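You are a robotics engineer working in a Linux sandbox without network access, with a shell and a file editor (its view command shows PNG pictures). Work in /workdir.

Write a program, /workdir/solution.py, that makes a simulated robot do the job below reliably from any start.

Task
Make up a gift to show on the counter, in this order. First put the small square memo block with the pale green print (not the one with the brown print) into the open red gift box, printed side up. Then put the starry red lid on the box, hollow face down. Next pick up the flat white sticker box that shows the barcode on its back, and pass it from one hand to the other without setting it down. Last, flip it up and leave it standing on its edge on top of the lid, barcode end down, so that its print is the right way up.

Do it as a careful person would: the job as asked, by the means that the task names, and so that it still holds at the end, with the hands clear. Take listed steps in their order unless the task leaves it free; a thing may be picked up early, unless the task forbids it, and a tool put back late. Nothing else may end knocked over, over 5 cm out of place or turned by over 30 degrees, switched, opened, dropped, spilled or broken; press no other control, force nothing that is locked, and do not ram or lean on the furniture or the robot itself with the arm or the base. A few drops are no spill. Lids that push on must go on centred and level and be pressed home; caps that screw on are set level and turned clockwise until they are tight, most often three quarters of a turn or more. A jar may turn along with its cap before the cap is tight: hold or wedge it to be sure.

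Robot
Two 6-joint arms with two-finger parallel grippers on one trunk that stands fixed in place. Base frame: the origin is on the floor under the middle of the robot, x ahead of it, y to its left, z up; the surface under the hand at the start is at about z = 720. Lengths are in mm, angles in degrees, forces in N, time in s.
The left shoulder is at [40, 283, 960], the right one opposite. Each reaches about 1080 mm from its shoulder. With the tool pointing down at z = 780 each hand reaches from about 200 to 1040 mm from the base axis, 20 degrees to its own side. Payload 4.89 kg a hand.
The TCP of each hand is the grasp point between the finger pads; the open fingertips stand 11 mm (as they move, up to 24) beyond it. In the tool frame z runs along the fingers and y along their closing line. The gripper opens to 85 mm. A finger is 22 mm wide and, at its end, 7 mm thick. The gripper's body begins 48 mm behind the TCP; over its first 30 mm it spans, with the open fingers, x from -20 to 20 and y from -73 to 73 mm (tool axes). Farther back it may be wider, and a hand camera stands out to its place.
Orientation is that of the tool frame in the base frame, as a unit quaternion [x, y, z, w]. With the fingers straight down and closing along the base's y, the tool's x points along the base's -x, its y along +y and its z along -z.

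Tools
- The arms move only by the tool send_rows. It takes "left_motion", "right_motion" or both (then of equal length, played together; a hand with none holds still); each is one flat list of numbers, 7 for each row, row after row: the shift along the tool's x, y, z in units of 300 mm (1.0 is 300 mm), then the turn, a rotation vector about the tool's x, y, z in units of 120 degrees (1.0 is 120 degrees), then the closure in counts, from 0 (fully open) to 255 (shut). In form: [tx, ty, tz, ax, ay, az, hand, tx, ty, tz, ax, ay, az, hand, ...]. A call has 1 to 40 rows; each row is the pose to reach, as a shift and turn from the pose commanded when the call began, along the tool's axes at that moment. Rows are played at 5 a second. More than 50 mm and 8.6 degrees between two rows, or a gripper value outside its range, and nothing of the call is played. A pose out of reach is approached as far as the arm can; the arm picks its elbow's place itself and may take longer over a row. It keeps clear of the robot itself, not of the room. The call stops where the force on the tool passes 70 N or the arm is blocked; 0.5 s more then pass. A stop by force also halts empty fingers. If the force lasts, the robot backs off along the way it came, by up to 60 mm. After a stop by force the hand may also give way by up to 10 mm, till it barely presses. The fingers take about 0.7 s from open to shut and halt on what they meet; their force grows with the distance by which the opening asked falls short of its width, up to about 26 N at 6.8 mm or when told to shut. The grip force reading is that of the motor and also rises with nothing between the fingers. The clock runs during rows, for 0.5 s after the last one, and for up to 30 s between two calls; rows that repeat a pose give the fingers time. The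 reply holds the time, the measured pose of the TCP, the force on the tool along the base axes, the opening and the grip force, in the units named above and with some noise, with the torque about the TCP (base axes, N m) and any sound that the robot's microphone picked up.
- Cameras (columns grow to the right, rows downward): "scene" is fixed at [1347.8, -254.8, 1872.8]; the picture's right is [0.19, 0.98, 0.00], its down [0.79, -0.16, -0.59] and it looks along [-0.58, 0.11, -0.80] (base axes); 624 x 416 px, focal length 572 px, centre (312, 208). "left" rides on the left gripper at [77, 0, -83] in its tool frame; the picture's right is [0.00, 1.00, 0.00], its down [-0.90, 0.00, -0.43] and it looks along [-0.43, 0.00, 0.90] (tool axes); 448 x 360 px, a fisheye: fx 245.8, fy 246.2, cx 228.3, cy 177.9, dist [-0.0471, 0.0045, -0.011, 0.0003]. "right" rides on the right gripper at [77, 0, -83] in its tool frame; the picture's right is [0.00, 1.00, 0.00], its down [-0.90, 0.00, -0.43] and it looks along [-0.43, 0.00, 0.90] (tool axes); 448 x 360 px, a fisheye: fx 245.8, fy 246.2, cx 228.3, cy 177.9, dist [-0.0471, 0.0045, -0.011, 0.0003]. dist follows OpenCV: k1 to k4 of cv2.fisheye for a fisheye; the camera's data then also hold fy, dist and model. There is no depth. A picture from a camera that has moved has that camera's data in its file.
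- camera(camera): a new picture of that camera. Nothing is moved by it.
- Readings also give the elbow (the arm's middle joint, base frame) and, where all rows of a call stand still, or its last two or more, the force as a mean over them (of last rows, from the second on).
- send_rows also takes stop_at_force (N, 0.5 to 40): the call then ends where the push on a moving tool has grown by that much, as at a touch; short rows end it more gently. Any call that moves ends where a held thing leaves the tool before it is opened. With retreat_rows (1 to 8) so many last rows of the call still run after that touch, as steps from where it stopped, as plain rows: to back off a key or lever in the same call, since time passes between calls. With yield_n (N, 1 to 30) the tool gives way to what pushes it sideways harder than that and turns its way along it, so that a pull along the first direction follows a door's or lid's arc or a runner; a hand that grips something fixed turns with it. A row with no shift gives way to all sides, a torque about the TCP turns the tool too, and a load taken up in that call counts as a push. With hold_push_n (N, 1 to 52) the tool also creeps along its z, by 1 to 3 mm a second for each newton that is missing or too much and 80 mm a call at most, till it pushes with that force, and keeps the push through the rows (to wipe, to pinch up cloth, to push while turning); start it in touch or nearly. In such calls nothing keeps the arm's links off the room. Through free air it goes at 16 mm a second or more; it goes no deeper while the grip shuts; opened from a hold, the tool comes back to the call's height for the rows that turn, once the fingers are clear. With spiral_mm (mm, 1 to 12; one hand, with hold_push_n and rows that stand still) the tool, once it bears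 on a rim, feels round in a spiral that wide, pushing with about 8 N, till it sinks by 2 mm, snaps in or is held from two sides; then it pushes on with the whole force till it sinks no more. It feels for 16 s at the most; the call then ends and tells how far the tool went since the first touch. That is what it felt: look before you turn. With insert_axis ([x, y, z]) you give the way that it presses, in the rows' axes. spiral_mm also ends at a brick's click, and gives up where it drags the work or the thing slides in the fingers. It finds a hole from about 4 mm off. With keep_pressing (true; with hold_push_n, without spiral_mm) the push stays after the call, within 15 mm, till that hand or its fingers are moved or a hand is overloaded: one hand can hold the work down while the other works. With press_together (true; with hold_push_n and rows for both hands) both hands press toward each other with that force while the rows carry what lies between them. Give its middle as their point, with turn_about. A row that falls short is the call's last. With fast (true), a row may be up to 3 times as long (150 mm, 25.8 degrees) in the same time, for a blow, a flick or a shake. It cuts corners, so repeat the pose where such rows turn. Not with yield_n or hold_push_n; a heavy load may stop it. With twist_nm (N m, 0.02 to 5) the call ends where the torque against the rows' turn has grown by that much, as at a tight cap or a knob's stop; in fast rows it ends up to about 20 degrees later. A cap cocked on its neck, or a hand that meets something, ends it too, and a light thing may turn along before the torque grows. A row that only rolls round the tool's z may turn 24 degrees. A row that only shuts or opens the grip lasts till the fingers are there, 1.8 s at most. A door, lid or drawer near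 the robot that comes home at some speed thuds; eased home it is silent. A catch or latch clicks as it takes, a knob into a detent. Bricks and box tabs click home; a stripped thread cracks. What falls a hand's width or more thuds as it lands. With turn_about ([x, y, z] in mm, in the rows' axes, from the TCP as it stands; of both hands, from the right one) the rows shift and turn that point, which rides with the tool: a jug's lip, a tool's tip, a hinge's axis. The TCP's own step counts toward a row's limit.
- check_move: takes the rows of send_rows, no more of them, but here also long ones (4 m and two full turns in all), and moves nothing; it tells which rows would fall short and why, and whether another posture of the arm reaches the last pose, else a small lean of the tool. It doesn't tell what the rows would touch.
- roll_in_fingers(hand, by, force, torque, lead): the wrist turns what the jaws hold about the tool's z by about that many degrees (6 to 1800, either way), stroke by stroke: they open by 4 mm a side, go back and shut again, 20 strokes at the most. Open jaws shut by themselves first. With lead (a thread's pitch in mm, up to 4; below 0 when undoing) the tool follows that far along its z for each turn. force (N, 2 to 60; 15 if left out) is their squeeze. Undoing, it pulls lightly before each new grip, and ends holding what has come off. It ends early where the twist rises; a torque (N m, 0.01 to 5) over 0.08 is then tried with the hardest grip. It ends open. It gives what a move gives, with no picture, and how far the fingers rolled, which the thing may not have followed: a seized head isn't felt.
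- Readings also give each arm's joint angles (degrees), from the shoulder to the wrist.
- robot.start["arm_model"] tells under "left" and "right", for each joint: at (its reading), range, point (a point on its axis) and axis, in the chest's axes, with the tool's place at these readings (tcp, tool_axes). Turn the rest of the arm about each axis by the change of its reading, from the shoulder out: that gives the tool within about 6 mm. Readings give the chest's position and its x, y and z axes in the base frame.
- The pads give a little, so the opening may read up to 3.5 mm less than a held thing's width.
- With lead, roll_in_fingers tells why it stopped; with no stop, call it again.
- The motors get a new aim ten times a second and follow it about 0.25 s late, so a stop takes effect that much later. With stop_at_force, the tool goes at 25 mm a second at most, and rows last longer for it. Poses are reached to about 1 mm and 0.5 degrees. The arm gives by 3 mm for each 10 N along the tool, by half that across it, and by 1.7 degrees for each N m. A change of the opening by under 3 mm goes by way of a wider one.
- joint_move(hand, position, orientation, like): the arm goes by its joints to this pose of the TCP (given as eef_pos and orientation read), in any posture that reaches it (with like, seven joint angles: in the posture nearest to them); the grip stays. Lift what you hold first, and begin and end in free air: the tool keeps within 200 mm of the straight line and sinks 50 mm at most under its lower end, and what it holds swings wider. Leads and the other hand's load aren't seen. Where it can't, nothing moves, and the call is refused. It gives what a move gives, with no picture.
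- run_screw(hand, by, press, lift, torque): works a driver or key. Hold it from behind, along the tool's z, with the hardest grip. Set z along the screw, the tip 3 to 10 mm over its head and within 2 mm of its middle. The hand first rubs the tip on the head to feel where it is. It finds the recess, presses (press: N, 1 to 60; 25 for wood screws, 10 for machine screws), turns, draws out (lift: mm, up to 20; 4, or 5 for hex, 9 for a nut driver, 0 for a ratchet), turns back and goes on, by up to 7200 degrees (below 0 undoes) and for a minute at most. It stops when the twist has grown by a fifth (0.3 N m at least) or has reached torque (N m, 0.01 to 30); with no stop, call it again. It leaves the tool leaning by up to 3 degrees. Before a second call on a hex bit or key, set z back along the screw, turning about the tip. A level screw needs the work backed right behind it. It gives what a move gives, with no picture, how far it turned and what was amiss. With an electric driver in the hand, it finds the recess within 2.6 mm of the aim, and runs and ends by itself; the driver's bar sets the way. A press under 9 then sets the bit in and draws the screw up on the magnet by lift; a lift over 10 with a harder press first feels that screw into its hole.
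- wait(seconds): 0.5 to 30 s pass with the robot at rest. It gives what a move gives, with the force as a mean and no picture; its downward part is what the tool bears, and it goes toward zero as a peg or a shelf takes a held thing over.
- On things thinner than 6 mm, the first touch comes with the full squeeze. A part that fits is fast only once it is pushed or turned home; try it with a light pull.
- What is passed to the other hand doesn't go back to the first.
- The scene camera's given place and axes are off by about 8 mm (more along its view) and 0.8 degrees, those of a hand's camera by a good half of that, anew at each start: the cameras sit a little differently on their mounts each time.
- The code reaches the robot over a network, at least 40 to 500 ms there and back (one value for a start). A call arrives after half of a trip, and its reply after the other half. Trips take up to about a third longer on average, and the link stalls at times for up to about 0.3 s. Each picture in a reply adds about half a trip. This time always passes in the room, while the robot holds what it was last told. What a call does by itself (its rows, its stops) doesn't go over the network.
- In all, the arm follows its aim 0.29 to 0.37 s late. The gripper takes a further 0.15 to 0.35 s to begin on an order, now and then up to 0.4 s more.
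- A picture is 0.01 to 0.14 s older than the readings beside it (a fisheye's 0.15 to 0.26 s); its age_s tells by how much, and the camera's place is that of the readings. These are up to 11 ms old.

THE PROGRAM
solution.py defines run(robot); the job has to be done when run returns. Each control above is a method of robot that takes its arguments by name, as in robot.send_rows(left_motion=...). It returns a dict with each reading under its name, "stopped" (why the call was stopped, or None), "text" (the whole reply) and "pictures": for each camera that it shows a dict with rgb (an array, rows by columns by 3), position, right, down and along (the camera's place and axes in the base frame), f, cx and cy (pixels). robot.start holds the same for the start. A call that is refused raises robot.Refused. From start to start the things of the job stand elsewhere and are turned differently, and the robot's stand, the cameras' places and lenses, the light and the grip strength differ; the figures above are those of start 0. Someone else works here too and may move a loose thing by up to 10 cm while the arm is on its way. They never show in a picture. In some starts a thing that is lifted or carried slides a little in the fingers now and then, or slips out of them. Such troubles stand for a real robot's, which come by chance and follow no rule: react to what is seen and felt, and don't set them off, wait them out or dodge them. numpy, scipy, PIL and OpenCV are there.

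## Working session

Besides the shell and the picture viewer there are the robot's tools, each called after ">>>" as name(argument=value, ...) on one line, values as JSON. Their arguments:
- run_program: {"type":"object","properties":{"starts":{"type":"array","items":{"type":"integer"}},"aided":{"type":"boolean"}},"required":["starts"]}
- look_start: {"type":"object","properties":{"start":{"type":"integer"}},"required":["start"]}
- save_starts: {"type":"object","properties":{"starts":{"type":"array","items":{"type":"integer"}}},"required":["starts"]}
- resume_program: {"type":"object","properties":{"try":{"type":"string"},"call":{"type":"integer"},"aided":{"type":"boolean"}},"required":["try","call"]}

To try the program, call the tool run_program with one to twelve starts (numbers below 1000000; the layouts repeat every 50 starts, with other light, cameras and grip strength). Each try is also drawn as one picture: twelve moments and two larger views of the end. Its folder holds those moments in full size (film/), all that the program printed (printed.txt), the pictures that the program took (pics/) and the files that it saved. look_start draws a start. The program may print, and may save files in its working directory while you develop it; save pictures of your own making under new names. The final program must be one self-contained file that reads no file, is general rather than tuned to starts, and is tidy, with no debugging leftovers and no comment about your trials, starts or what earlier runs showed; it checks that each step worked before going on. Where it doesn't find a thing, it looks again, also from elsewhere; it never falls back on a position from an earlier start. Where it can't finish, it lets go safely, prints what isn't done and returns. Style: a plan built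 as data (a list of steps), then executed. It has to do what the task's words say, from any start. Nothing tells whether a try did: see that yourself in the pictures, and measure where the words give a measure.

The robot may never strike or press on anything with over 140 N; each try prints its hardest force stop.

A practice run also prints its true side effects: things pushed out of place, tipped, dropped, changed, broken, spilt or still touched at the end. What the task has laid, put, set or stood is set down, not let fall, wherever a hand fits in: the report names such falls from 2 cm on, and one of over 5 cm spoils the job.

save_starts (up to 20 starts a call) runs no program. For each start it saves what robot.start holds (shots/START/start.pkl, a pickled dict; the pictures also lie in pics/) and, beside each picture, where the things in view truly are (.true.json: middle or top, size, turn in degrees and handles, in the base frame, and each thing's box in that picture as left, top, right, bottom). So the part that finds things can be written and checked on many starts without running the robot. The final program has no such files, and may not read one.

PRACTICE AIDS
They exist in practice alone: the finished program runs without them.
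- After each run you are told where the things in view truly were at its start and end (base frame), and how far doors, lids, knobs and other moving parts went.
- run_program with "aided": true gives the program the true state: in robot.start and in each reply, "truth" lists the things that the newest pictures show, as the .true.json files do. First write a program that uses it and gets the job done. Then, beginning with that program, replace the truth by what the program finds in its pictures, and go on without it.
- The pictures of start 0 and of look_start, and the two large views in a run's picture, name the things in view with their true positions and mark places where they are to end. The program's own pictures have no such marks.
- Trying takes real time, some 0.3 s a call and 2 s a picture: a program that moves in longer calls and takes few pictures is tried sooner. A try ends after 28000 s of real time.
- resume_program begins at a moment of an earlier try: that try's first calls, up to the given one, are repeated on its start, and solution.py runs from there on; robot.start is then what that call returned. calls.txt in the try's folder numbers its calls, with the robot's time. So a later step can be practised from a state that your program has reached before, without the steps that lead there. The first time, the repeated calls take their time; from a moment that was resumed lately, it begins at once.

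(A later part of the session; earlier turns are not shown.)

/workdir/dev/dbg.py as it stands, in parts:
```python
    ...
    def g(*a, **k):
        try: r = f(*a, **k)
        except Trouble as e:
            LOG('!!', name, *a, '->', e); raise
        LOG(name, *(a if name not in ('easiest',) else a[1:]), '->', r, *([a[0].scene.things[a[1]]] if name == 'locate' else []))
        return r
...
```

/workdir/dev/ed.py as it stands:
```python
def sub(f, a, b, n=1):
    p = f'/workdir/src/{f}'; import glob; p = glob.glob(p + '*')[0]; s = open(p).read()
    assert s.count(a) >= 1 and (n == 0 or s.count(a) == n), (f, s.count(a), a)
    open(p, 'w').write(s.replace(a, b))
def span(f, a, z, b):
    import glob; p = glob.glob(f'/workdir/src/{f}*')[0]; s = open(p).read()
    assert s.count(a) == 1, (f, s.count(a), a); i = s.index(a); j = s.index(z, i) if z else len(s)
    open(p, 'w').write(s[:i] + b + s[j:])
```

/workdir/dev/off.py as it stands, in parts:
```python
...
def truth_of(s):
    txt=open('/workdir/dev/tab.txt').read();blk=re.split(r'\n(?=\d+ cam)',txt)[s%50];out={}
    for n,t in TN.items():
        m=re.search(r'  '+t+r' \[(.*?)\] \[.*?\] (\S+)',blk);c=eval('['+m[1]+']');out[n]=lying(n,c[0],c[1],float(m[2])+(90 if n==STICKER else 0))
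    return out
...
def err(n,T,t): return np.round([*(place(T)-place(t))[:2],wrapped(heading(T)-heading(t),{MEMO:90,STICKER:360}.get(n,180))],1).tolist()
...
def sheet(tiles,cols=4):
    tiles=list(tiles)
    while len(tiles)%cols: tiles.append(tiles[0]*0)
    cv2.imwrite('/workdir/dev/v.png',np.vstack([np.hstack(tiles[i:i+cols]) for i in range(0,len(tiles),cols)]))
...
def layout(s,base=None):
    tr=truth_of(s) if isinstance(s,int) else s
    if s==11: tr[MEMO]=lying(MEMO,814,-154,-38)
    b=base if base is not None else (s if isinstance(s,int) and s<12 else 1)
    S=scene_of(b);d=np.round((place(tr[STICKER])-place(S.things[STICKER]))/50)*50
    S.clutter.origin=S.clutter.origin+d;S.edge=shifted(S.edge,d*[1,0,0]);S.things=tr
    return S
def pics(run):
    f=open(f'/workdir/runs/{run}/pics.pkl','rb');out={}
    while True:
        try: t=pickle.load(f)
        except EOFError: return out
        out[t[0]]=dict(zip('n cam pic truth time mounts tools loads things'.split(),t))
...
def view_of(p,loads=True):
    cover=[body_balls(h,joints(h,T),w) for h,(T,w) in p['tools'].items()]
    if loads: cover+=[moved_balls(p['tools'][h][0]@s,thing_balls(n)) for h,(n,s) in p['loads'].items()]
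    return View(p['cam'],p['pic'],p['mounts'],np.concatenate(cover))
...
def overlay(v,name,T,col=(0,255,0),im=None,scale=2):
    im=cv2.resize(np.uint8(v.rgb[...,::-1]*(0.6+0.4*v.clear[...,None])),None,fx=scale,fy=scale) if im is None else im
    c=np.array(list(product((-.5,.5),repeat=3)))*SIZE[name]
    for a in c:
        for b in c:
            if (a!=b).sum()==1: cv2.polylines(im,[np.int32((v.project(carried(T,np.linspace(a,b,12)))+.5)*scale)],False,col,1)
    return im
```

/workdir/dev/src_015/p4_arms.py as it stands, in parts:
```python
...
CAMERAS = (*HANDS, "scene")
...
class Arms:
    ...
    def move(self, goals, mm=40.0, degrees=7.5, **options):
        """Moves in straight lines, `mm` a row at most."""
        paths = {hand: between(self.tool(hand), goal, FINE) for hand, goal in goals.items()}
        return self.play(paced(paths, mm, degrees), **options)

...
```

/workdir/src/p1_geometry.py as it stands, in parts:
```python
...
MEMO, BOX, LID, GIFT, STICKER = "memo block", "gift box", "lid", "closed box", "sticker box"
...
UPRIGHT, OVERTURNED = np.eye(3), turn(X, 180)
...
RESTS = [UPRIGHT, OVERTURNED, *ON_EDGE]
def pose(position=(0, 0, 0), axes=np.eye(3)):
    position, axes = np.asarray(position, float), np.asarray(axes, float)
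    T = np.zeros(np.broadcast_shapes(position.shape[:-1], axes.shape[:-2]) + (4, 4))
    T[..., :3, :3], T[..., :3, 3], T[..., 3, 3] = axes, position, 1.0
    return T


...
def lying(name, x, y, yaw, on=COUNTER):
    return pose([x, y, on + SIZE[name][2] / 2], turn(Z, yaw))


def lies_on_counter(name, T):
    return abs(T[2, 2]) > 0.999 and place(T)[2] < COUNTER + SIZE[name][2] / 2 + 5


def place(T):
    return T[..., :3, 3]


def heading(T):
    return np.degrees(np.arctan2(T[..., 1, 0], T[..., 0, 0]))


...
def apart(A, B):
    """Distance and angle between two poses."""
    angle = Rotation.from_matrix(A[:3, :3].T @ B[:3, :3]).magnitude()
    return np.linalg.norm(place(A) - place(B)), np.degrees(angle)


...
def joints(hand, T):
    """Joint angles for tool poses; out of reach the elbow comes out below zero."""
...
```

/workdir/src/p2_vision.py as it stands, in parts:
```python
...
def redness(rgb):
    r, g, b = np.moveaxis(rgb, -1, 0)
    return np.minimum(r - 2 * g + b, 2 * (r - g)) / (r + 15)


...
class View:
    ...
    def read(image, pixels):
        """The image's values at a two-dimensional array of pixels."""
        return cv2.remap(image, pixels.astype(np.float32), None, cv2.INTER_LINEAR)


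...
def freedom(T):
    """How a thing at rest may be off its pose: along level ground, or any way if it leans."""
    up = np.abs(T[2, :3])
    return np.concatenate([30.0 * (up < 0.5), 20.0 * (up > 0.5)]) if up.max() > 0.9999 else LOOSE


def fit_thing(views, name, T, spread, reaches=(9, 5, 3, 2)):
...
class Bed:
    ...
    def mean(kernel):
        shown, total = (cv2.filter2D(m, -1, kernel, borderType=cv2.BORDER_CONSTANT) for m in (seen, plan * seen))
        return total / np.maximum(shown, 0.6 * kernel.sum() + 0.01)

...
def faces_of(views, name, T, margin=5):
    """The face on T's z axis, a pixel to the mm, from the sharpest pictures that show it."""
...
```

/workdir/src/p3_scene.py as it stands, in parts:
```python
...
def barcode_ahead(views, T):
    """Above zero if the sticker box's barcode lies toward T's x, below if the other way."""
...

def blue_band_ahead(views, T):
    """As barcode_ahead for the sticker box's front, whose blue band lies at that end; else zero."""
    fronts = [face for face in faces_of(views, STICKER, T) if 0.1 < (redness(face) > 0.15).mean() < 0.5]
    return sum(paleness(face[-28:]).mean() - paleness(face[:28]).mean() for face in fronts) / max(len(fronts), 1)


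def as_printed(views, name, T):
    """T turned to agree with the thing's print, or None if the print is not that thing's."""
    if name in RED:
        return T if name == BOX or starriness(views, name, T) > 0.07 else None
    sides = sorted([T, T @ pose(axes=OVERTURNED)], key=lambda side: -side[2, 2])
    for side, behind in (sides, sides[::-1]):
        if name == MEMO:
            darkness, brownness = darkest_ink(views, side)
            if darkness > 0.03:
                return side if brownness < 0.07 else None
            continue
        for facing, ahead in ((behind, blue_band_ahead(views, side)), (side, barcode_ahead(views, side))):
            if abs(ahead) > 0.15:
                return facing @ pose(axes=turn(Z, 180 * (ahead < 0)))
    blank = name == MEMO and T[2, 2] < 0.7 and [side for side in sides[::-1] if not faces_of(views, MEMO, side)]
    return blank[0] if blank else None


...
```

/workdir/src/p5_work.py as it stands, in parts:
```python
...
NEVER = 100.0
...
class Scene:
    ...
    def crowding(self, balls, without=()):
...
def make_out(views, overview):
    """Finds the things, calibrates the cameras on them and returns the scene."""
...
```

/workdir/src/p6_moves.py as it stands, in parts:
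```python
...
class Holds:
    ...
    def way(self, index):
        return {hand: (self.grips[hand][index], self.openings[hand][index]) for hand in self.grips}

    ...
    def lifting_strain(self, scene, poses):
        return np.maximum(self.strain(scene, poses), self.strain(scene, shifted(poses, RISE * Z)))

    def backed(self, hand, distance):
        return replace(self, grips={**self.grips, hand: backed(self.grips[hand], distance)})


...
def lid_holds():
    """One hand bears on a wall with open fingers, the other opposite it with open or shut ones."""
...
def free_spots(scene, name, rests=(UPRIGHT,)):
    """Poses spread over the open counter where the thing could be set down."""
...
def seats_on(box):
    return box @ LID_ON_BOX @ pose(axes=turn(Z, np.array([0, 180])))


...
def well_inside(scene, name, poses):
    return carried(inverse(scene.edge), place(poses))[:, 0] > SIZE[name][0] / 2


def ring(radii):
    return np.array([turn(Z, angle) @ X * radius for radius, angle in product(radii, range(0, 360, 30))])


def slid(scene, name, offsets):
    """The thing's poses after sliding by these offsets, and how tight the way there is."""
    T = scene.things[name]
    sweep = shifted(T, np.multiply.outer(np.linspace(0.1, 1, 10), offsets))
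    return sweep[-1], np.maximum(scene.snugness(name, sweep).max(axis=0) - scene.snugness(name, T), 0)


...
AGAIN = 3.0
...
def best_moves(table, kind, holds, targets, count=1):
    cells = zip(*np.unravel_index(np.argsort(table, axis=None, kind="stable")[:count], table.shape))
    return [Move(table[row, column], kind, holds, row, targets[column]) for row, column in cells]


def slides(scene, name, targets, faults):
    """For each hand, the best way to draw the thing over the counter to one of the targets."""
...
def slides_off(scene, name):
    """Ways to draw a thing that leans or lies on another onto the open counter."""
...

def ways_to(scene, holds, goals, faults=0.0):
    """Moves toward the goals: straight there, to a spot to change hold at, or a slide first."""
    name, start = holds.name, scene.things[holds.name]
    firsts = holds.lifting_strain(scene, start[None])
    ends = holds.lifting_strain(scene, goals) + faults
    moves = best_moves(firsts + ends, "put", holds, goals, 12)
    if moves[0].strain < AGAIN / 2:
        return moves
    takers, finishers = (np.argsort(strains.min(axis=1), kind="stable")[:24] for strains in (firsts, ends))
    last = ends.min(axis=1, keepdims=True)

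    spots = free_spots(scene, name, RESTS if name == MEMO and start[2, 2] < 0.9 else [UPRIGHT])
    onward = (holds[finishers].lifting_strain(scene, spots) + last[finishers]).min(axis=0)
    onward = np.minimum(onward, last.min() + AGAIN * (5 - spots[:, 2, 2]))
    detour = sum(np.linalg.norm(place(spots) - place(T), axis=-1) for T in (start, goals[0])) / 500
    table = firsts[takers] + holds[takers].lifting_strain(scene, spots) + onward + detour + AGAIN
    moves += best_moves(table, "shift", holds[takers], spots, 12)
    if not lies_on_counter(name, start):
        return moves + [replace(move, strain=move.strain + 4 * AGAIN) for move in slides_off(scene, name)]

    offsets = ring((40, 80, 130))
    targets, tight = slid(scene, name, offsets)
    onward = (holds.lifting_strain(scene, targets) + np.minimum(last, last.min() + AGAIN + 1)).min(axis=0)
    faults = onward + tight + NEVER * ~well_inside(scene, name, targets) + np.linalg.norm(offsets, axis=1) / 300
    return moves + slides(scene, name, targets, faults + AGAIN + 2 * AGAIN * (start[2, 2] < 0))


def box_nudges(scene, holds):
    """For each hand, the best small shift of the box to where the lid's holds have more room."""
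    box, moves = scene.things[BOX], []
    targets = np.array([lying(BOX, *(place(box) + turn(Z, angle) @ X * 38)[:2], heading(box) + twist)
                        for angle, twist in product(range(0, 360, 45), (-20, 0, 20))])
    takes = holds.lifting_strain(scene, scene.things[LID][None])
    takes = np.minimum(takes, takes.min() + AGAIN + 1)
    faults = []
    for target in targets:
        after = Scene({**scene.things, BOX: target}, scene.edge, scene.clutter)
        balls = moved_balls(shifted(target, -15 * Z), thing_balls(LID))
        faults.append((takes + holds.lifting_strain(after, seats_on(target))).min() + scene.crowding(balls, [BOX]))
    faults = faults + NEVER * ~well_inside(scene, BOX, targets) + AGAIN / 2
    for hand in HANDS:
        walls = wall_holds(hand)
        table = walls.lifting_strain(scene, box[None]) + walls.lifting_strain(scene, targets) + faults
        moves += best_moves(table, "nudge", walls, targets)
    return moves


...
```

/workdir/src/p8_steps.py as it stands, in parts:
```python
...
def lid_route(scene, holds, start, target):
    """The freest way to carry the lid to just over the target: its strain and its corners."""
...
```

```bash
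cd /workdir; export OMP_NUM_THREADS=1 OPENBLAS_NUM_THREADS=1; cat > /tmp/t1.py <<'E'
exec(open('/workdir/dev/off.py').read())
np.set_printoptions(suppress=True,linewidth=200,precision=1)
S=layout(2);del S.things[MEMO]
for n,T in S.things.items(): print(n,place(T),heading(T))
print(place(S.edge))
holds=lid_holds()
def show(S):
    seats=seats_on(S.things[BOX])
    f=holds.lifting_strain(S,S.things[LID][None]);e=holds.lifting_strain(S,seats)
    print('first',np.sort(f.ravel())[:8],'end',np.sort(e.ravel())[:8],'sum',np.sort((f+e).ravel())[:8])
    moves=ways_to(S,holds,seats)
    for m in moves:
        r=lid_route(S,m.holds[[m.index]],S.things[LID],m.target) if m.kind!='slide' else (0,)
        print(m.kind,round(m.strain,1),round(r[0],1),place(m.target),round(heading(m.target)),{h:(o,g[:3,2].round(1)) for h,(g,o) in m.holds.way(m.index).items()})
show(S)
S.things[BOX]=lying(BOX,860.1,144.1,-141);show(S)
S.things[LID]=lying(LID,709,-109,-105);show(S)
E
python /tmp/t1.py
```

```text
gift box [887. 171. 750.] -121.0
lid [ 749. -109.  730.] -105.00000000000001
sticker box [691. 280. 729.] 0.0
[610.   0. 720.]
first [0. 0. 0. 0. 0. 0. 0. 0.] end [26.7 26.7 26.7 26.7 26.7 26.7 26.7 26.7] sum [27.1 27.1 27.1 37.4 37.4 37.4 48.7 48.7]
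put 27.1 0.8 [887. 171. 772.] -121 {'left': (np.float64(0.0), array([ 0.2,  0.3, -0.9])), 'right': (np.float64(85.0), array([-0.4,  0. , -0.9]))}
put 27.1 0.8 [887. 171. 772.] -121 {'left': (np.float64(0.0), array([ 0.2,  0.3, -0.9])), 'right': (np.float64(85.0), array([-0.3,  0. , -1. ]))}
put 27.1 0.8 [887. 171. 772.] -121 {'left': (np.float64(0.0), array([ 0.2,  0.3, -0.9])), 'right': (np.float64(85.0), array([-0.6,  0. , -0.8]))}
put 37.4 5.7 [887. 171. 772.] -121 {'left': (np.float64(0.0), array([ 0.2,  0.5, -0.8])), 'right': (np.float64(85.0), array([-0.4,  0. , -0.9]))}
put 37.4 5.7 [887. 171. 772.] -121 {'left': (np.float64(0.0), array([ 0.2,  0.5, -0.8])), 'right': (np.float64(85.0), array([-0.3,  0. , -1. ]))}
put 37.4 5.7 [887. 171. 772.] -121 {'left': (np.float64(0.0), array([ 0.2,  0.5, -0.8])), 'right': (np.float64(85.0), array([-0.6,  0. , -0.8]))}
put 48.7 30.0 [887. 171. 772.] -121 {'left': (np.float64(0.0), array([ 0.2,  0.7, -0.7])), 'right': (np.float64(85.0), array([-0.4,  0. , -0.9]))}
put 48.7 30.0 [887. 171. 772.] -121 {'left': (np.float64(0.0), array([ 0.2,  0.7, -0.7])), 'right': (np.float64(85.0), array([-0.3,  0. , -1. ]))}
put 48.7 30.0 [887. 171. 772.] -121 {'left': (np.float64(0.0), array([ 0.2,  0.7, -0.7])), 'right': (np.float64(85.0), array([-0.6,  0. , -0.8]))}
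put 104.0 104.0 [887. 171. 772.] -121 {'left': (np.float64(85.0), array([ 0.4, -0. , -0.9])), 'right': (np.float64(85.0), array([-0.4,  0. , -0.9]))}
put 104.0 307.3 [887. 171. 772.] 59 {'left': (np.float64(85.0), array([ 0.4, -0. , -0.9])), 'right': (np.float64(85.0), array([-0.4,  0. , -0.9]))}
put 104.0 104.0 [887. 171. 772.] -121 {'left': (np.float64(85.0), array([ 0.3, -0. , -1. ])), 'right': (np.float64(85.0), array([-0.3,  0. , -1. ]))}
shift 30.8 0.0 [782.7 -90.5 730. ] -108 {'left': (np.float64(85.0), array([ 0.4, -0. , -0.9])), 'right': (np.float64(85.0), array([-0.4,  0. , -0.9]))}
shift 30.8 0.0 [782.7 -90.5 730. ] -108 {'left': (np.float64(85.0), array([ 0.3, -0. , -1. ])), 'right': (np.float64(85.0), array([-0.3,  0. , -1. ]))}
shift 30.8 0.0 [746.5  -7.3 730. ] -85 {'left': (np.float64(85.0), array([ 0.3, -0. , -1. ])), 'right': (np.float64(85.0), array([-0.3,  0. , -1. ]))}
shift 30.8 0.0 [782.7 -90.5 730. ] -108 {'left': (np.float64(85.0), array([ 0.4, -0. , -0.9])), 'right': (np.float64(85.0), array([-0.3,  0. , -1. ]))}
shift 30.8 0.0 [782.7 -90.5 730. ] -108 {'left': (np.float64(85.0), array([ 0.4, -0. , -0.9])), 'right': (np.float64(85.0), array([-0.6,  0. , -0.8]))}
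shift 30.8 0.0 [782.7 -90.5 730. ] -108 {'left': (np.float64(85.0), array([ 0.3, -0. , -1. ])), 'right': (np.float64(85.0), array([-0.4,  0. , -0.9]))}
shift 30.8 0.0 [782.7 -90.5 730. ] -108 {'left': (np.float64(85.0), array([ 0.3, -0. , -1. ])), 'right': (np.float64(85.0), array([-0.6,  0. , -0.8]))}
shift 30.8 0.0 [731.7   2.8 730. ] -51 {'left': (np.float64(85.0), array([ 0.3, -0. , -1. ])), 'right': (np.float64(85.0), array([-0.3,  0. , -1. ]))}
shift 30.8 0.0 [723.2 -98.3 730. ] -101 {'left': (np.float64(85.0), array([ 0.4, -0. , -0.9])), 'right': (np.float64(85.0), array([-0.4,  0. , -0.9]))}
shift 30.8 0.0 [723.2 -98.3 730. ] -101 {'left': (np.float64(85.0), array([ 0.3, -0. , -1. ])), 'right': (np.float64(85.0), array([-0.3,  0. , -1. ]))}
shift 30.8 0.0 [723.2 -98.3 730. ] -101 {'left': (np.float64(85.0), array([ 0.6, -0. , -0.8])), 'right': (np.float64(85.0), array([-0.6,  0. , -0.8]))}
shift 30.8 0.0 [746.5  -7.3 730. ] -85 {'left': (np.float64(85.0), array([ 0.3, -0. , -1. ])), 'right': (np.float64(85.0), array([-0.4,  0. , -0.9]))}
slide 30.3 0 [749. -69. 730.] -105 {'left': (np.float64(60.0), array([ 0.,  0., -1.]))}
slide 30.3 0 [749. -69. 730.] -105 {'right': (np.float64(60.0), array([ 0.,  0., -1.]))}
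first [0.  0.  0.  0.  0.  0.  0.4 0.4] end [0.4 0.4 0.4 0.4 0.6 0.6 0.7 0.7] sum [ 8.3  8.6  9.6  9.9 12.8 13.1 16.  16.2]
put 8.3 205.8 [860.1 144.1 772. ] -141 {'left': (np.float64(85.0), array([ 0. ,  0.3, -1. ])), 'right': (np.float64(0.0), array([-0.7, -0.2, -0.7]))}
put 8.6 205.8 [860.1 144.1 772. ] -141 {'left': (np.float64(85.0), array([ 0. ,  0.3, -1. ])), 'right': (np.float64(0.0), array([-0.7, -0.2, -0.7]))}
put 9.6 205.9 [860.1 144.1 772. ] -141 {'left': (np.float64(85.0), array([ 0. ,  0.4, -0.9])), 'right': (np.float64(0.0), array([-0.7, -0.2, -0.7]))}
put 9.9 205.9 [860.1 144.1 772. ] -141 {'left': (np.float64(85.0), array([ 0. ,  0.4, -0.9])), 'right': (np.float64(0.0), array([-0.7, -0.2, -0.7]))}
put 12.8 205.9 [860.1 144.1 772. ] -141 {'left': (np.float64(85.0), array([ 0. ,  0.6, -0.8])), 'right': (np.float64(0.0), array([-0.7, -0.2, -0.7]))}
put 13.1 205.9 [860.1 144.1 772. ] -141 {'left': (np.float64(85.0), array([ 0. ,  0.6, -0.8])), 'right': (np.float64(0.0), array([-0.7, -0.2, -0.7]))}
put 16.0 206.1 [860.1 144.1 772. ] -141 {'left': (np.float64(85.0), array([ 0. ,  0.3, -1. ])), 'right': (np.float64(0.0), array([-0.5, -0.2, -0.8]))}
put 16.2 206.1 [860.1 144.1 772. ] -141 {'left': (np.float64(85.0), array([ 0. ,  0.3, -1. ])), 'right': (np.float64(0.0), array([-0.5, -0.2, -0.8]))}
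put 17.3 206.1 [860.1 144.1 772. ] -141 {'left': (np.float64(85.0), array([ 0. ,  0.4, -0.9])), 'right': (np.float64(0.0), array([-0.5, -0.2, -0.8]))}
put 17.5 206.1 [860.1 144.1 772. ] -141 {'left': (np.float64(85.0), array([ 0. ,  0.4, -0.9])), 'right': (np.float64(0.0), array([-0.5, -0.2, -0.8]))}
put 20.5 206.2 [860.1 144.1 772. ] -141 {'left': (np.float64(85.0), array([ 0. ,  0.6, -0.8])), 'right': (np.float64(0.0), array([-0.5, -0.2, -0.8]))}
put 20.6 206.2 [860.1 144.1 772. ] -141 {'left': (np.float64(85.0), array([ 0. ,  0.6, -0.8])), 'right': (np.float64(0.0), array([-0.5, -0.2, -0.8]))}
shift 4.9 0.1 [ 738.  -108.4  730. ] -135 {'left': (np.float64(85.0), array([ 0.3, -0. , -1. ])), 'right': (np.float64(85.0), array([-0.3,  0. , -1. ]))}
shift 4.9 0.1 [ 738.  -108.4  730. ] -135 {'left': (np.float64(85.0), array([ 0.3, -0. , -1. ])), 'right': (np.float64(85.0), array([-0.4,  0. , -0.9]))}
shift 4.9 0.1 [ 738.  -108.4  730. ] -135 {'left': (np.float64(85.0), array([ 0.3, -0. , -1. ])), 'right': (np.float64(85.0), array([-0.6,  0. , -0.8]))}
shift 5.2 0.0 [731.7   2.8 730. ] -51 {'left': (np.float64(85.0), array([ 0.3, -0. , -1. ])), 'right': (np.float64(85.0), array([-0.3,  0. , -1. ]))}
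shift 5.2 0.0 [731.7   2.8 730. ] -51 {'left': (np.float64(85.0), array([ 0.4, -0. , -0.9])), 'right': (np.float64(85.0), array([-0.3,  0. , -1. ]))}
shift 5.3 0.4 [731.7   2.8 730. ] -51 {'left': (np.float64(85.0), array([ 0.4, -0. , -0.9])), 'right': (np.float64(85.0), array([-0.4,  0. , -0.9]))}
shift 5.3 0.4 [731.7   2.8 730. ] -51 {'left': (np.float64(85.0), array([ 0.3, -0. , -1. ])), 'right': (np.float64(85.0), array([-0.4,  0. , -0.9]))}
shift 5.4 0.6 [775.3 -88.6 730. ] -147 {'left': (np.float64(0.0), array([ 0.2,  0.3, -0.9])), 'right': (np.float64(85.0), array([-0.4,  0. , -0.9]))}
shift 5.4 0.6 [775.3 -88.6 730. ] -147 {'left': (np.float64(0.0), array([ 0.2,  0.3, -0.9])), 'right': (np.float64(85.0), array([-0.3,  0. , -1. ]))}
shift 5.4 0.6 [775.3 -88.6 730. ] -147 {'left': (np.float64(0.0), array([ 0.2,  0.3, -0.9])), 'right': (np.float64(85.0), array([-0.6,  0. , -0.8]))}
shift 5.4 0.6 [ 797.5 -100.7  730. ] -142 {'left': (np.float64(0.0), array([ 0.2,  0.3, -0.9])), 'right': (np.float64(85.0), array([-0.4,  0. , -0.9]))}
shift 5.4 0.6 [ 797.5 -100.7  730. ] -142 {'left': (np.float64(0.0), array([ 0.2,  0.3, -0.9])), 'right': (np.float64(85.0), array([-0.3,  0. , -1. ]))}
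slide 4.5 0 [ 709. -109.  730.] -105 {'left': (np.float64(60.0), array([ 0.,  0., -1.]))}
slide 4.5 0 [ 709. -109.  730.] -105 {'right': (np.float64(60.0), array([ 0.,  0., -1.]))}
first [0. 0. 0. 0. 0. 0. 0. 0.] end [0.4 0.4 0.4 0.4 0.6 0.6 0.7 0.7] sum [1.3 1.7 2.6 2.6 2.8 3.  3.9 4.1]
put 1.3 204.7 [860.1 144.1 772. ] -141 {'left': (np.float64(85.0), array([ 0. ,  0.3, -1. ])), 'right': (np.float64(0.0), array([-0.7, -0.2, -0.7]))}
put 1.7 204.7 [860.1 144.1 772. ] -141 {'left': (np.float64(85.0), array([ 0. ,  0.3, -1. ])), 'right': (np.float64(0.0), array([-0.7, -0.2, -0.7]))}
put 2.6 204.8 [860.1 144.1 772. ] -141 {'left': (np.float64(85.0), array([ 0. ,  0.3, -1. ])), 'right': (np.float64(0.0), array([-0.5, -0.2, -0.8]))}
put 2.6 204.7 [860.1 144.1 772. ] -141 {'left': (np.float64(85.0), array([ 0. ,  0.4, -0.9])), 'right': (np.float64(0.0), array([-0.7, -0.2, -0.7]))}
put 2.8 204.8 [860.1 144.1 772. ] -141 {'left': (np.float64(85.0), array([ 0. ,  0.3, -1. ])), 'right': (np.float64(0.0), array([-0.5, -0.2, -0.8]))}
put 3.0 204.7 [860.1 144.1 772. ] -141 {'left': (np.float64(85.0), array([ 0. ,  0.4, -0.9])), 'right': (np.float64(0.0), array([-0.7, -0.2, -0.7]))}
put 3.9 204.8 [860.1 144.1 772. ] -141 {'left': (np.float64(85.0), array([ 0. ,  0.4, -0.9])), 'right': (np.float64(0.0), array([-0.5, -0.2, -0.8]))}
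put 4.1 204.8 [860.1 144.1 772. ] -141 {'left': (np.float64(85.0), array([ 0. ,  0.4, -0.9])), 'right': (np.float64(0.0), array([-0.5, -0.2, -0.8]))}
put 5.8 204.7 [860.1 144.1 772. ] -141 {'left': (np.float64(85.0), array([ 0. ,  0.6, -0.8])), 'right': (np.float64(0.0), array([-0.7, -0.2, -0.7]))}
put 6.1 204.7 [860.1 144.1 772. ] -141 {'left': (np.float64(85.0), array([ 0. ,  0.6, -0.8])), 'right': (np.float64(0.0), array([-0.7, -0.2, -0.7]))}
put 7.1 204.8 [860.1 144.1 772. ] -141 {'left': (np.float64(85.0), array([ 0. ,  0.6, -0.8])), 'right': (np.float64(0.0), array([-0.5, -0.2, -0.8]))}
put 7.2 204.8 [860.1 144.1 772. ] -141 {'left': (np.float64(85.0), array([ 0. ,  0.6, -0.8])), 'right': (np.float64(0.0), array([-0.5, -0.2, -0.8]))}
```

```bash
cd /workdir; export OMP_NUM_THREADS=1 OPENBLAS_NUM_THREADS=1; cat > /tmp/e4.py <<'E'
exec(open('/workdir/dev/ed.py').read())
sub('p6','''    def backed(self, hand, distance):
''','''    def twist(self, starts, ends):
        """For each hold, start and end: NEVER if two hands could not keep their hold on the way."""
        twist = np.zeros((len(self.faults), len(starts), len(ends)))
        for hand, grips in self.grips.items() if len(self.grips) == 2 else ():
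            first, last = (joints(hand, poses @ grips[:, None]) for poses in (starts, ends))
            twist += NEVER * (np.abs(first[:, :, None] - last[:, None]).max(axis=-1) > 150)
        return twist

    def backed(self, hand, distance):
''')
span('p6','def ways_to(','def box_nudges','''def ways_to(scene, holds, goals, faults=0.0):
    """Moves toward the goals: straight there, to a spot to change hold at, or a slide first."""
    name, start = holds.name, scene.things[holds.name]
    firsts = holds.lifting_strain(scene, start[None])
    ends = holds.lifting_strain(scene, goals) + faults
    moves = best_moves(firsts + ends + holds.twist(start[None], goals)[:, 0], "put", holds, goals, 12)
    if moves[0].strain < AGAIN / 2:
        return moves
    takers, finishers = (np.argsort(strains.min(axis=1), kind="stable")[:24] for strains in (firsts, ends))

    def onward(some, poses):
        """The least strain of taking the thing from each of the poses to a goal."""
        lifts = holds[some].lifting_strain(scene, poses)
        return (lifts[:, :, None] + ends[some, None] + holds[some].twist(poses, goals)).min(axis=(0, 2))

    spots = free_spots(scene, name, RESTS if name == MEMO and start[2, 2] < 0.9 else [UPRIGHT])
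    rest = np.minimum(onward(finishers, spots), ends.min() + AGAIN * (5 - spots[:, 2, 2]))
    detour = sum(np.linalg.norm(place(spots) - place(T), axis=-1) for T in (start, goals[0])) / 500
    table = firsts[takers] + holds[takers].lifting_strain(scene, spots) + holds[takers].twist(start[None], spots)[:, 0]
    moves += best_moves(table + rest + detour + AGAIN, "shift", holds[takers], spots, 12)
    if not lies_on_counter(name, start):
        return moves + [replace(move, strain=move.strain + 4 * AGAIN) for move in slides_off(scene, name)]

    offsets = ring((40, 80, 130))
    targets, tight = slid(scene, name, offsets)
    rest = np.minimum(onward(finishers, targets),
                      holds.lifting_strain(scene, targets).min(axis=0) + ends.min() + AGAIN + 1)
    faults = rest + tight + NEVER * ~well_inside(scene, name, targets) + np.linalg.norm(offsets, axis=1) / 300
    return moves + slides(scene, name, targets, faults + AGAIN + 2 * AGAIN * (start[2, 2] < 0))


''')
sub('p6','''    takes = holds.lifting_strain(scene, scene.things[LID][None])
    takes = np.minimum(takes, takes.min() + AGAIN + 1)
''','''    lid = scene.things[LID][None]
    takes = holds.lifting_strain(scene, lid)
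''')
sub('p6','''        faults.append((takes + holds.lifting_strain(after, seats_on(target))).min() + scene.crowding(balls, [BOX]))
''','''        firsts = np.minimum(takes + holds.twist(lid, seats_on(target))[:, 0], takes.min() + AGAIN + 1)
        faults.append((firsts + holds.lifting_strain(after, seats_on(target))).min() + scene.crowding(balls, [BOX]))
''')
E
python /tmp/e4.py; python dev/mock.py 2 2>&1 | cut -c1-330
```

```text
2 OK t317 cpu91 clut41 cnt24 arm0.8 jnt5 mem-putl:0.6 gif-nudgel:5.9 lid-shift:4.9 lid-putN:1.5 clo-pressl:0.1 sti-slidel:3.7 sti-pinchr:0.2 sti-pass:1.1 sti-pass:1.1
```

```bash
cd /workdir; export OMP_NUM_THREADS=1 OPENBLAS_NUM_THREADS=1; ls runs | tr '\n' ' '; cat > /tmp/t2.py <<'E'
exec(open('/workdir/dev/off.py').read())
import os
for run in sorted(os.listdir('/workdir/runs')):
    if not re.match(r'01[45]_start',run): continue
    P=pics(run);ks=sorted(P)
    mounts={c:np.zeros(6) for c in CAMERAS}
    V=[]
    for k in ks[:13]:
        p=dict(P[k]);p['mounts']=mounts;V.append(view_of(p))
    t=time.time()
    try:
        S=make_out(V[:-1],V[-1:])
        tr=truth_of(int(run.split('start')[1]))
        print(run,f'{time.time()-t:.0f}s',[err(n,T,tr[n]) for n,T in S.things.items()],place(S.edge)[0].round(),flush=True)
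    except Trouble as e: print(run,e)
E
python /tmp/t2.py
```

```text
002_start1 004_start0 005_start24 006_start24 007_start24 008_start24 009_start0 009_start11 009_start14 009_start17 009_start21 009_start29 009_start3 009_start9 010_start0 010_start1 010_start10 010_start11 010_start2 010_start3 010_start4 010_start5 010_start6 010_start7 010_start8 010_start9 011_start6 012_start6 013_start0 013_start2 013_start6 014_start0 014_start15 014_start2 014_start3 015_start1 015_start10 015_start3 015_start4 015_start5 015_start7 015_start8 015_start9 014_start0 30s [[-0.5, -0.3, 0.0], [-0.9, -0.2, 0.4], [-1.6, 0.1, 0.0], [-0.7, -0.3, 0.3]] 558.0
014_start15 30s [[-0.2, -0.5, -0.3], [-0.4, -0.5, 0.5], [-1.1, -0.5, 0.0], [-0.2, -1.0, 0.5]] 510.0
014_start2 31s [[-0.0, -0.1, 0.4], [-0.3, -0.2, 0.2], [-0.5, -0.2, -0.0], [-0.0, -0.3, 0.2]] 610.0
014_start3 32s [[1.0, -0.6, 0.2], [0.5, -0.2, 0.0], [-0.0, -0.5, -0.0], [0.5, -0.5, -0.0]] 610.0
015_start1 31s [[0.1, -0.4, 0.2], [-0.4, -0.4, -0.1], [-0.6, -0.5, 0.0], [-0.2, -0.7, 0.2]] 560.0
015_start10 31s [[0.6, -0.4, 0.3], [0.5, -0.3, 0.2], [0.2, -0.5, -0.0], [0.5, -0.5, 0.1]] 610.0
015_start3 34s [[1.1, -0.6, 0.2], [0.7, -0.2, 0.0], [0.0, -0.6, 0.0], [0.6, -0.5, -0.1]] 610.0
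015_start4 35s [[0.6, 0.5, 0.4], [-0.1, 0.6, 0.4], [-0.3, 0.1, 0.0], [0.0, 0.1, 0.1]] 560.0
015_start5 33s [[-0.4, -0.5, -0.4], [-0.7, -0.2, -0.2], [-0.9, -0.4, 0.0], [-0.6, -0.5, 0.1]] 610.0
015_start7 32s [[-0.4, -0.1, 0.3], [-0.5, -0.0, -0.2], [-0.9, -0.4, 0.1], [-0.4, -0.2, 0.7]] 558.0
015_start8 32s [[0.8, -0.4, 0.4], [0.2, -0.4, 0.4], [-0.4, -0.6, 0.1], [0.1, -0.3, 0.3]] 560.0
015_start9 33s [[0.5, -0.6, 0.6], [-0.4, 0.0, 0.5], [-0.8, -0.1, 0.1], [-0.0, -0.5, -0.2]] 558.0
```

```bash
cd /workdir; export OMP_NUM_THREADS=1 OPENBLAS_NUM_THREADS=1; cat > /tmp/t3.py <<'E'
exec(open('/workdir/dev/off.py').read())
import os
np.set_printoptions(suppress=True,linewidth=200,precision=2)
tiles=[]
for run in sorted(os.listdir('/workdir/runs')):
    if not re.match(r'01[45]_start',run) or run=='014_start3': continue
    P=pics(run);ks=sorted(P)
    last=[P[k] for k in ks[-3:] if P[k]['things'] and STICKER in P[k]['things'] and place(P[k]['things'][STICKER])[2]>800]
    V=[view_of(p) for p in last];T=last[-1]['things'][STICKER]
    fit=fit_thing(V,STICKER,T,freedom(T))
    s=[fit.pose,fit.pose@pose(axes=OVERTURNED)]
    A=as_printed(V,STICKER,fit.pose)
    print(run,[p['cam'] for p in last],f'{fit.support:.2f}',fit.firmness,'bar',[round(barcode_ahead(V,x),2) for x in s],'blue',[round(float(blue_band_ahead(V,x)),2) for x in s],None if A is None else (A[2,0].round(2),apart(A,T)[1].round()))
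    for v in V:
        a=as_printed([v],STICKER,fit.pose)
        print('    ',v.camera,[len(faces_of([v],STICKER,x)) for x in s],'bar',[round(barcode_ahead([v],x),2) for x in s],'blue',[round(float(blue_band_ahead([v],x)),2) for x in s],None if a is None else (a[2,0].round(2),apart(a,T)[1].round()))
    for x in s:
        f=faces_of(V,STICKER,x);tiles.append(cv2.resize(np.uint8(f[0][...,::-1]),(115,138)) if f else np.zeros((138,115,3),np.uint8))
sheet(tiles,8)
E
python /tmp/t3.py
```

```text
014_start0 ['left', 'right', 'scene'] 0.81 66 bar [np.float32(0.36), np.float32(0.0)] blue [0.0, 0.21] (np.float64(-1.0), np.float64(2.0))
     left [0, 0] bar [0.0, 0.0] blue [0.0, 0.0] None
     right [1, 0] bar [np.float32(0.36), 0.0] blue [0.0, 0.0] (np.float64(-1.0), np.float64(2.0))
     scene [0, 1] bar [0.0, np.float32(0.0)] blue [0.0, 0.21] (np.float64(-1.0), np.float64(2.0))
014_start15 ['left', 'right', 'scene'] 0.86 89 bar [0.0, np.float32(-0.2)] blue [0.0, 0.05] (np.float64(1.0), np.float64(180.0))
     left [0, 1] bar [0.0, np.float32(-0.2)] blue [0.0, 0.05] (np.float64(1.0), np.float64(180.0))
     right [0, 0] bar [0.0, 0.0] blue [0.0, 0.0] None
     scene [0, 0] bar [0.0, 0.0] blue [0.0, 0.0] None
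014_start2 ['left', 'right', 'scene'] 0.88 75 bar [np.float32(0.7), np.float32(-0.35)] blue [-0.09, 0.22] (np.float64(-1.0), np.float64(1.0))
     left [0, 0] bar [0.0, 0.0] blue [0.0, 0.0] None
     right [0, 1] bar [0.0, np.float32(-0.35)] blue [0.0, 0.22] (np.float64(-1.0), np.float64(1.0))
     scene [1, 0] bar [np.float32(0.7), 0.0] blue [-0.09, 0.0] (np.float64(-1.0), np.float64(1.0))
015_start1 ['left', 'right', 'scene'] 0.84 71 bar [np.float32(0.67), np.float32(-0.3)] blue [0.0, 0.27] (np.float64(-1.0), np.float64(1.0))
     left [0, 0] bar [0.0, 0.0] blue [0.0, 0.0] None
     right [0, 1] bar [0.0, np.float32(-0.3)] blue [0.0, 0.27] (np.float64(-1.0), np.float64(1.0))
     scene [1, 0] bar [np.float32(0.67), 0.0] blue [0.0, 0.0] (np.float64(-1.0), np.float64(1.0))
015_start10 ['left', 'right', 'scene'] 0.73 44 bar [0.0, np.float32(-0.59)] blue [0.0, 0.15] (np.float64(-1.0), np.float64(1.0))
     left [0, 0] bar [0.0, 0.0] blue [0.0, 0.0] None
     right [0, 1] bar [0.0, np.float32(-0.59)] blue [0.0, 0.15] (np.float64(-1.0), np.float64(1.0))
     scene [0, 0] bar [0.0, 0.0] blue [0.0, 0.0] None
015_start3 ['left', 'right', 'scene'] 0.85 71 bar [np.float32(0.56), np.float32(-0.36)] blue [0.0, 0.24] (np.float64(-1.0), np.float64(0.0))
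     left [0, 0] bar [0.0, 0.0] blue [0.0, 0.0] None
     right [0, 1] bar [0.0, np.float32(-0.36)] blue [0.0, 0.24] (np.float64(-1.0), np.float64(0.0))
     scene [1, 0] bar [np.float32(0.56), 0.0] blue [0.0, 0.0] (np.float64(-1.0), np.float64(0.0))
015_start4 ['left', 'right', 'scene'] 0.79 78 bar [0.0, np.float32(-0.44)] blue [0.0, 0.23] (np.float64(-1.0), np.float64(0.0))
     left [0, 0] bar [0.0, 0.0] blue [0.0, 0.0] None
     right [0, 1] bar [0.0, np.float32(-0.44)] blue [0.0, 0.23] (np.float64(-1.0), np.float64(0.0))
     scene [0, 0] bar [0.0, 0.0] blue [0.0, 0.0] None
015_start5 ['left', 'right', 'scene'] 0.91 93 bar [np.float32(0.64), np.float32(-0.45)] blue [0.0, 0.0] (np.float64(1.0), np.float64(180.0))
     left [0, 1] bar [0.0, np.float32(-0.47)] blue [0.0, 0.0] (np.float64(1.0), np.float64(180.0))
     right [0, 1] bar [0.0, np.float32(-0.42)] blue [0.0, 0.0] (np.float64(1.0), np.float64(180.0))
     scene [1, 0] bar [np.float32(0.64), 0.0] blue [0.0, 0.0] (np.float64(-1.0), np.float64(1.0))
015_start7 ['left', 'right', 'scene'] 0.86 96 bar [np.float32(0.67), np.float32(-0.46)] blue [0.0, 0.04] (np.float64(1.0), np.float64(180.0))
     left [0, 1] bar [0.0, np.float32(-0.43)] blue [0.0, -0.05] (np.float64(1.0), np.float64(180.0))
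     right [0, 1] bar [0.0, np.float32(-0.45)] blue [0.0, 0.14] (np.float64(1.0), np.float64(180.0))
     scene [1, 0] bar [np.float32(0.67), 0.0] blue [0.0, 0.0] (np.float64(-1.0), np.float64(1.0))
015_start8 ['left', 'right', 'scene'] 0.87 93 bar [0.0, np.float32(-0.51)] blue [0.0, 0.12] (np.float64(1.0), np.float64(180.0))
     left [0, 1] bar [0.0, np.float32(-0.7)] blue [0.0, 0.04] (np.float64(1.0), np.float64(180.0))
     right [0, 1] bar [0.0, np.float32(-0.37)] blue [0.0, 0.2] (np.float64(-1.0), np.float64(0.0))
     scene [0, 0] bar [0.0, 0.0] blue [0.0, 0.0] None
015_start9 ['left', 'right', 'scene'] 0.91 72 bar [np.float32(0.66), np.float32(-0.21)] blue [0.0, 0.17] (np.float64(-1.0), np.float64(0.0))
     left [0, 1] bar [0.0, np.float32(-0.21)] blue [0.0, 0.17] (np.float64(-1.0), np.float64(0.0))
     right [1, 0] bar [np.float32(0.66), 0.0] blue [0.0, 0.0] (np.float64(-1.0), np.float64(0.0))
     scene [0, 0] bar [0.0, 0.0] blue [0.0, 0.0] None
```

View /workdir/dev/v.png

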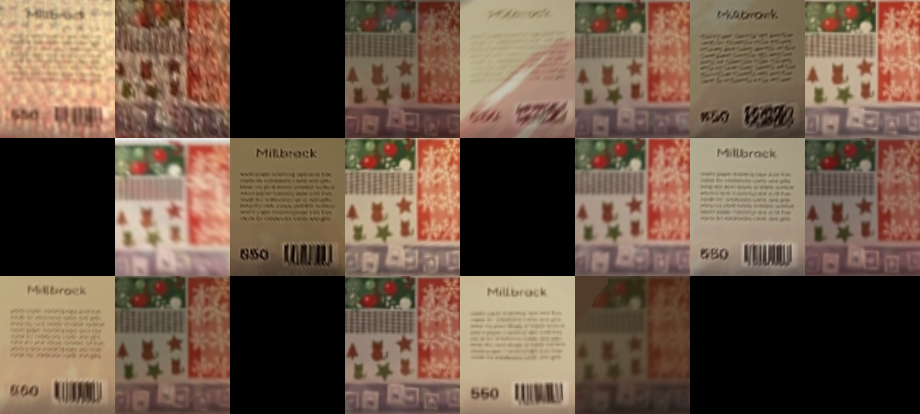

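```bash
cd /workdir; export OMP_NUM_THREADS=1 OPENBLAS_NUM_THREADS=1; cat > /tmp/e5.py <<'E'
exec(open('/workdir/dev/ed.py').read())
span('p3','def blue_band_ahead','def as_printed','''def panel_ahead(views, T):
    """As barcode_ahead for the sticker box's front, told by the side on which its red panel is."""
    shares = [(redness(face[28:-28]) > 0.15).mean(axis=0) for face in faces_of(views, STICKER, T)]
    contrast = sum(share[-35:].mean() - share[:35].mean() for share in shares) / max(len(shares), 1)
    return contrast * (abs(contrast) > 0.3)


''')
sub('p3','blue_band_ahead','panel_ahead')
E
python /tmp/e5.py; sed -i 's/blue_band_ahead/panel_ahead/g; s/round(barcode_ahead(\([^)]*\)),2)/round(float(barcode_ahead(\1)),2)/g' /tmp/t3.py; python /tmp/t3.py | sed 's/np.float64//g' | grep -v None
```

```text
014_start0 ['left', 'right', 'scene'] 0.81 66 bar [0.36, 0.0] blue [0.0, 0.65] ((-1.0), (2.0))
     right [1, 0] bar [0.36, 0.0] blue [0.0, 0.0] ((-1.0), (2.0))
     scene [0, 1] bar [0.0, 0.0] blue [0.0, 0.65] ((-1.0), (2.0))
014_start15 ['left', 'right', 'scene'] 0.86 89 bar [0.0, -0.2] blue [0.0, 0.5] ((-1.0), (1.0))
     left [0, 1] bar [0.0, -0.2] blue [0.0, 0.5] ((-1.0), (1.0))
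014_start2 ['left', 'right', 'scene'] 0.88 75 bar [0.7, -0.35] blue [0.0, 0.55] ((-1.0), (1.0))
     right [0, 1] bar [0.0, -0.35] blue [0.0, 0.55] ((-1.0), (1.0))
     scene [1, 0] bar [0.7, 0.0] blue [0.0, 0.0] ((-1.0), (1.0))
015_start1 ['left', 'right', 'scene'] 0.84 71 bar [0.67, -0.3] blue [0.0, 0.52] ((-1.0), (1.0))
     right [0, 1] bar [0.0, -0.3] blue [0.0, 0.52] ((-1.0), (1.0))
     scene [1, 0] bar [0.67, 0.0] blue [0.0, 0.0] ((-1.0), (1.0))
015_start10 ['left', 'right', 'scene'] 0.73 44 bar [0.0, -0.59] blue [0.0, 0.42] ((-1.0), (1.0))
     right [0, 1] bar [0.0, -0.59] blue [0.0, 0.42] ((-1.0), (1.0))
015_start3 ['left', 'right', 'scene'] 0.85 71 bar [0.56, -0.36] blue [0.0, 0.39] ((-1.0), (0.0))
     right [0, 1] bar [0.0, -0.36] blue [0.0, 0.39] ((-1.0), (0.0))
     scene [1, 0] bar [0.56, 0.0] blue [0.0, 0.0] ((-1.0), (0.0))
015_start4 ['left', 'right', 'scene'] 0.79 78 bar [0.0, -0.44] blue [0.0, 0.7] ((-1.0), (0.0))
     right [0, 1] bar [0.0, -0.44] blue [0.0, 0.7] ((-1.0), (0.0))
015_start5 ['left', 'right', 'scene'] 0.91 93 bar [0.64, -0.45] blue [0.0, 0.57] ((-1.0), (1.0))
     left [0, 1] bar [0.0, -0.47] blue [0.0, 0.37] ((-1.0), (1.0))
     right [0, 1] bar [0.0, -0.42] blue [0.0, 0.77] ((-1.0), (1.0))
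     scene [1, 0] bar [0.64, 0.0] blue [0.0, 0.0] ((-1.0), (1.0))
015_start7 ['left', 'right', 'scene'] 0.86 96 bar [0.67, -0.46] blue [0.0, 0.0] ((1.0), (180.0))
     left [0, 1] bar [0.0, -0.43] blue [0.0, -0.51] ((1.0), (180.0))
     right [0, 1] bar [0.0, -0.45] blue [0.0, 0.53] ((-1.0), (1.0))
     scene [1, 0] bar [0.67, 0.0] blue [0.0, 0.0] ((-1.0), (1.0))
015_start8 ['left', 'right', 'scene'] 0.87 93 bar [0.0, -0.51] blue [0.0, 0.33] ((-1.0), (0.0))
     left [0, 1] bar [0.0, -0.7] blue [0.0, -0.0] ((1.0), (180.0))
     right [0, 1] bar [0.0, -0.37] blue [0.0, 0.69] ((-1.0), (0.0))
015_start9 ['left', 'right', 'scene'] 0.91 72 bar [0.66, -0.21] blue [0.0, 0.0] ((-1.0), (0.0))
     left [0, 1] bar [0.0, -0.21] blue [0.0, 0.0] ((1.0), (180.0))
     right [1, 0] bar [0.66, 0.0] blue [0.0, 0.0] ((-1.0), (0.0))
```

```bash
cd /workdir; export OMP_NUM_THREADS=1 OPENBLAS_NUM_THREADS=1; cat > /tmp/t4.py <<'E'
exec(open('/workdir/dev/off.py').read())
np.set_printoptions(suppress=True,linewidth=200,precision=2)
tiles=[]
for run in ['015_start7','015_start8','015_start9','015_start5']:
    P=pics(run);ks=sorted(P)
    p=P[ks[-3]];v=view_of(p);T=p['things'][STICKER]
    tiles.append(overlay(v,STICKER,T,scale=1))
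    f=faces_of([v],STICKER,T@pose(axes=OVERTURNED))[0]
    tiles[-1][:138,:115]=np.uint8(f[...,::-1])
    print(run,redness(f[28:-28]).mean(0)[::8], (f[28:-28,:,0]/(f[28:-28].sum(-1)+20)).mean(0)[::8])
sheet(tiles,2)
E
python /tmp/t4.py
```

```text
015_start7 [ 0.07  0.1   0.12  0.12  0.11  0.07  0.03  0.02  0.02  0.03  0.03  0.   -0.02 -0.03 -0.04] [0.4  0.42 0.43 0.42 0.43 0.42 0.4  0.4  0.41 0.42 0.43 0.42 0.42 0.41 0.4 ]
015_start8 [ 0.03  0.02  0.02  0.04  0.02 -0.02 -0.02 -0.    0.02  0.08  0.11  0.09  0.07  0.05  0.03] [0.35 0.36 0.36 0.36 0.37 0.36 0.35 0.36 0.37 0.39 0.4  0.4  0.39 0.39 0.39]
015_start9 [-0.04 -0.03 -0.05 -0.03 -0.04 -0.08 -0.06 -0.01 -0.02  0.13  0.16  0.13  0.11  0.11  0.14] [0.39 0.38 0.37 0.38 0.38 0.37 0.37 0.38 0.38 0.42 0.44 0.43 0.43 0.42 0.43]
015_start5 [0.09 0.1  0.07 0.08 0.07 0.04 0.04 0.07 0.09 0.15 0.21 0.19 0.17 0.14 0.1 ] [0.37 0.37 0.37 0.37 0.37 0.36 0.36 0.36 0.37 0.39 0.43 0.42 0.41 0.41 0.4 ]
```

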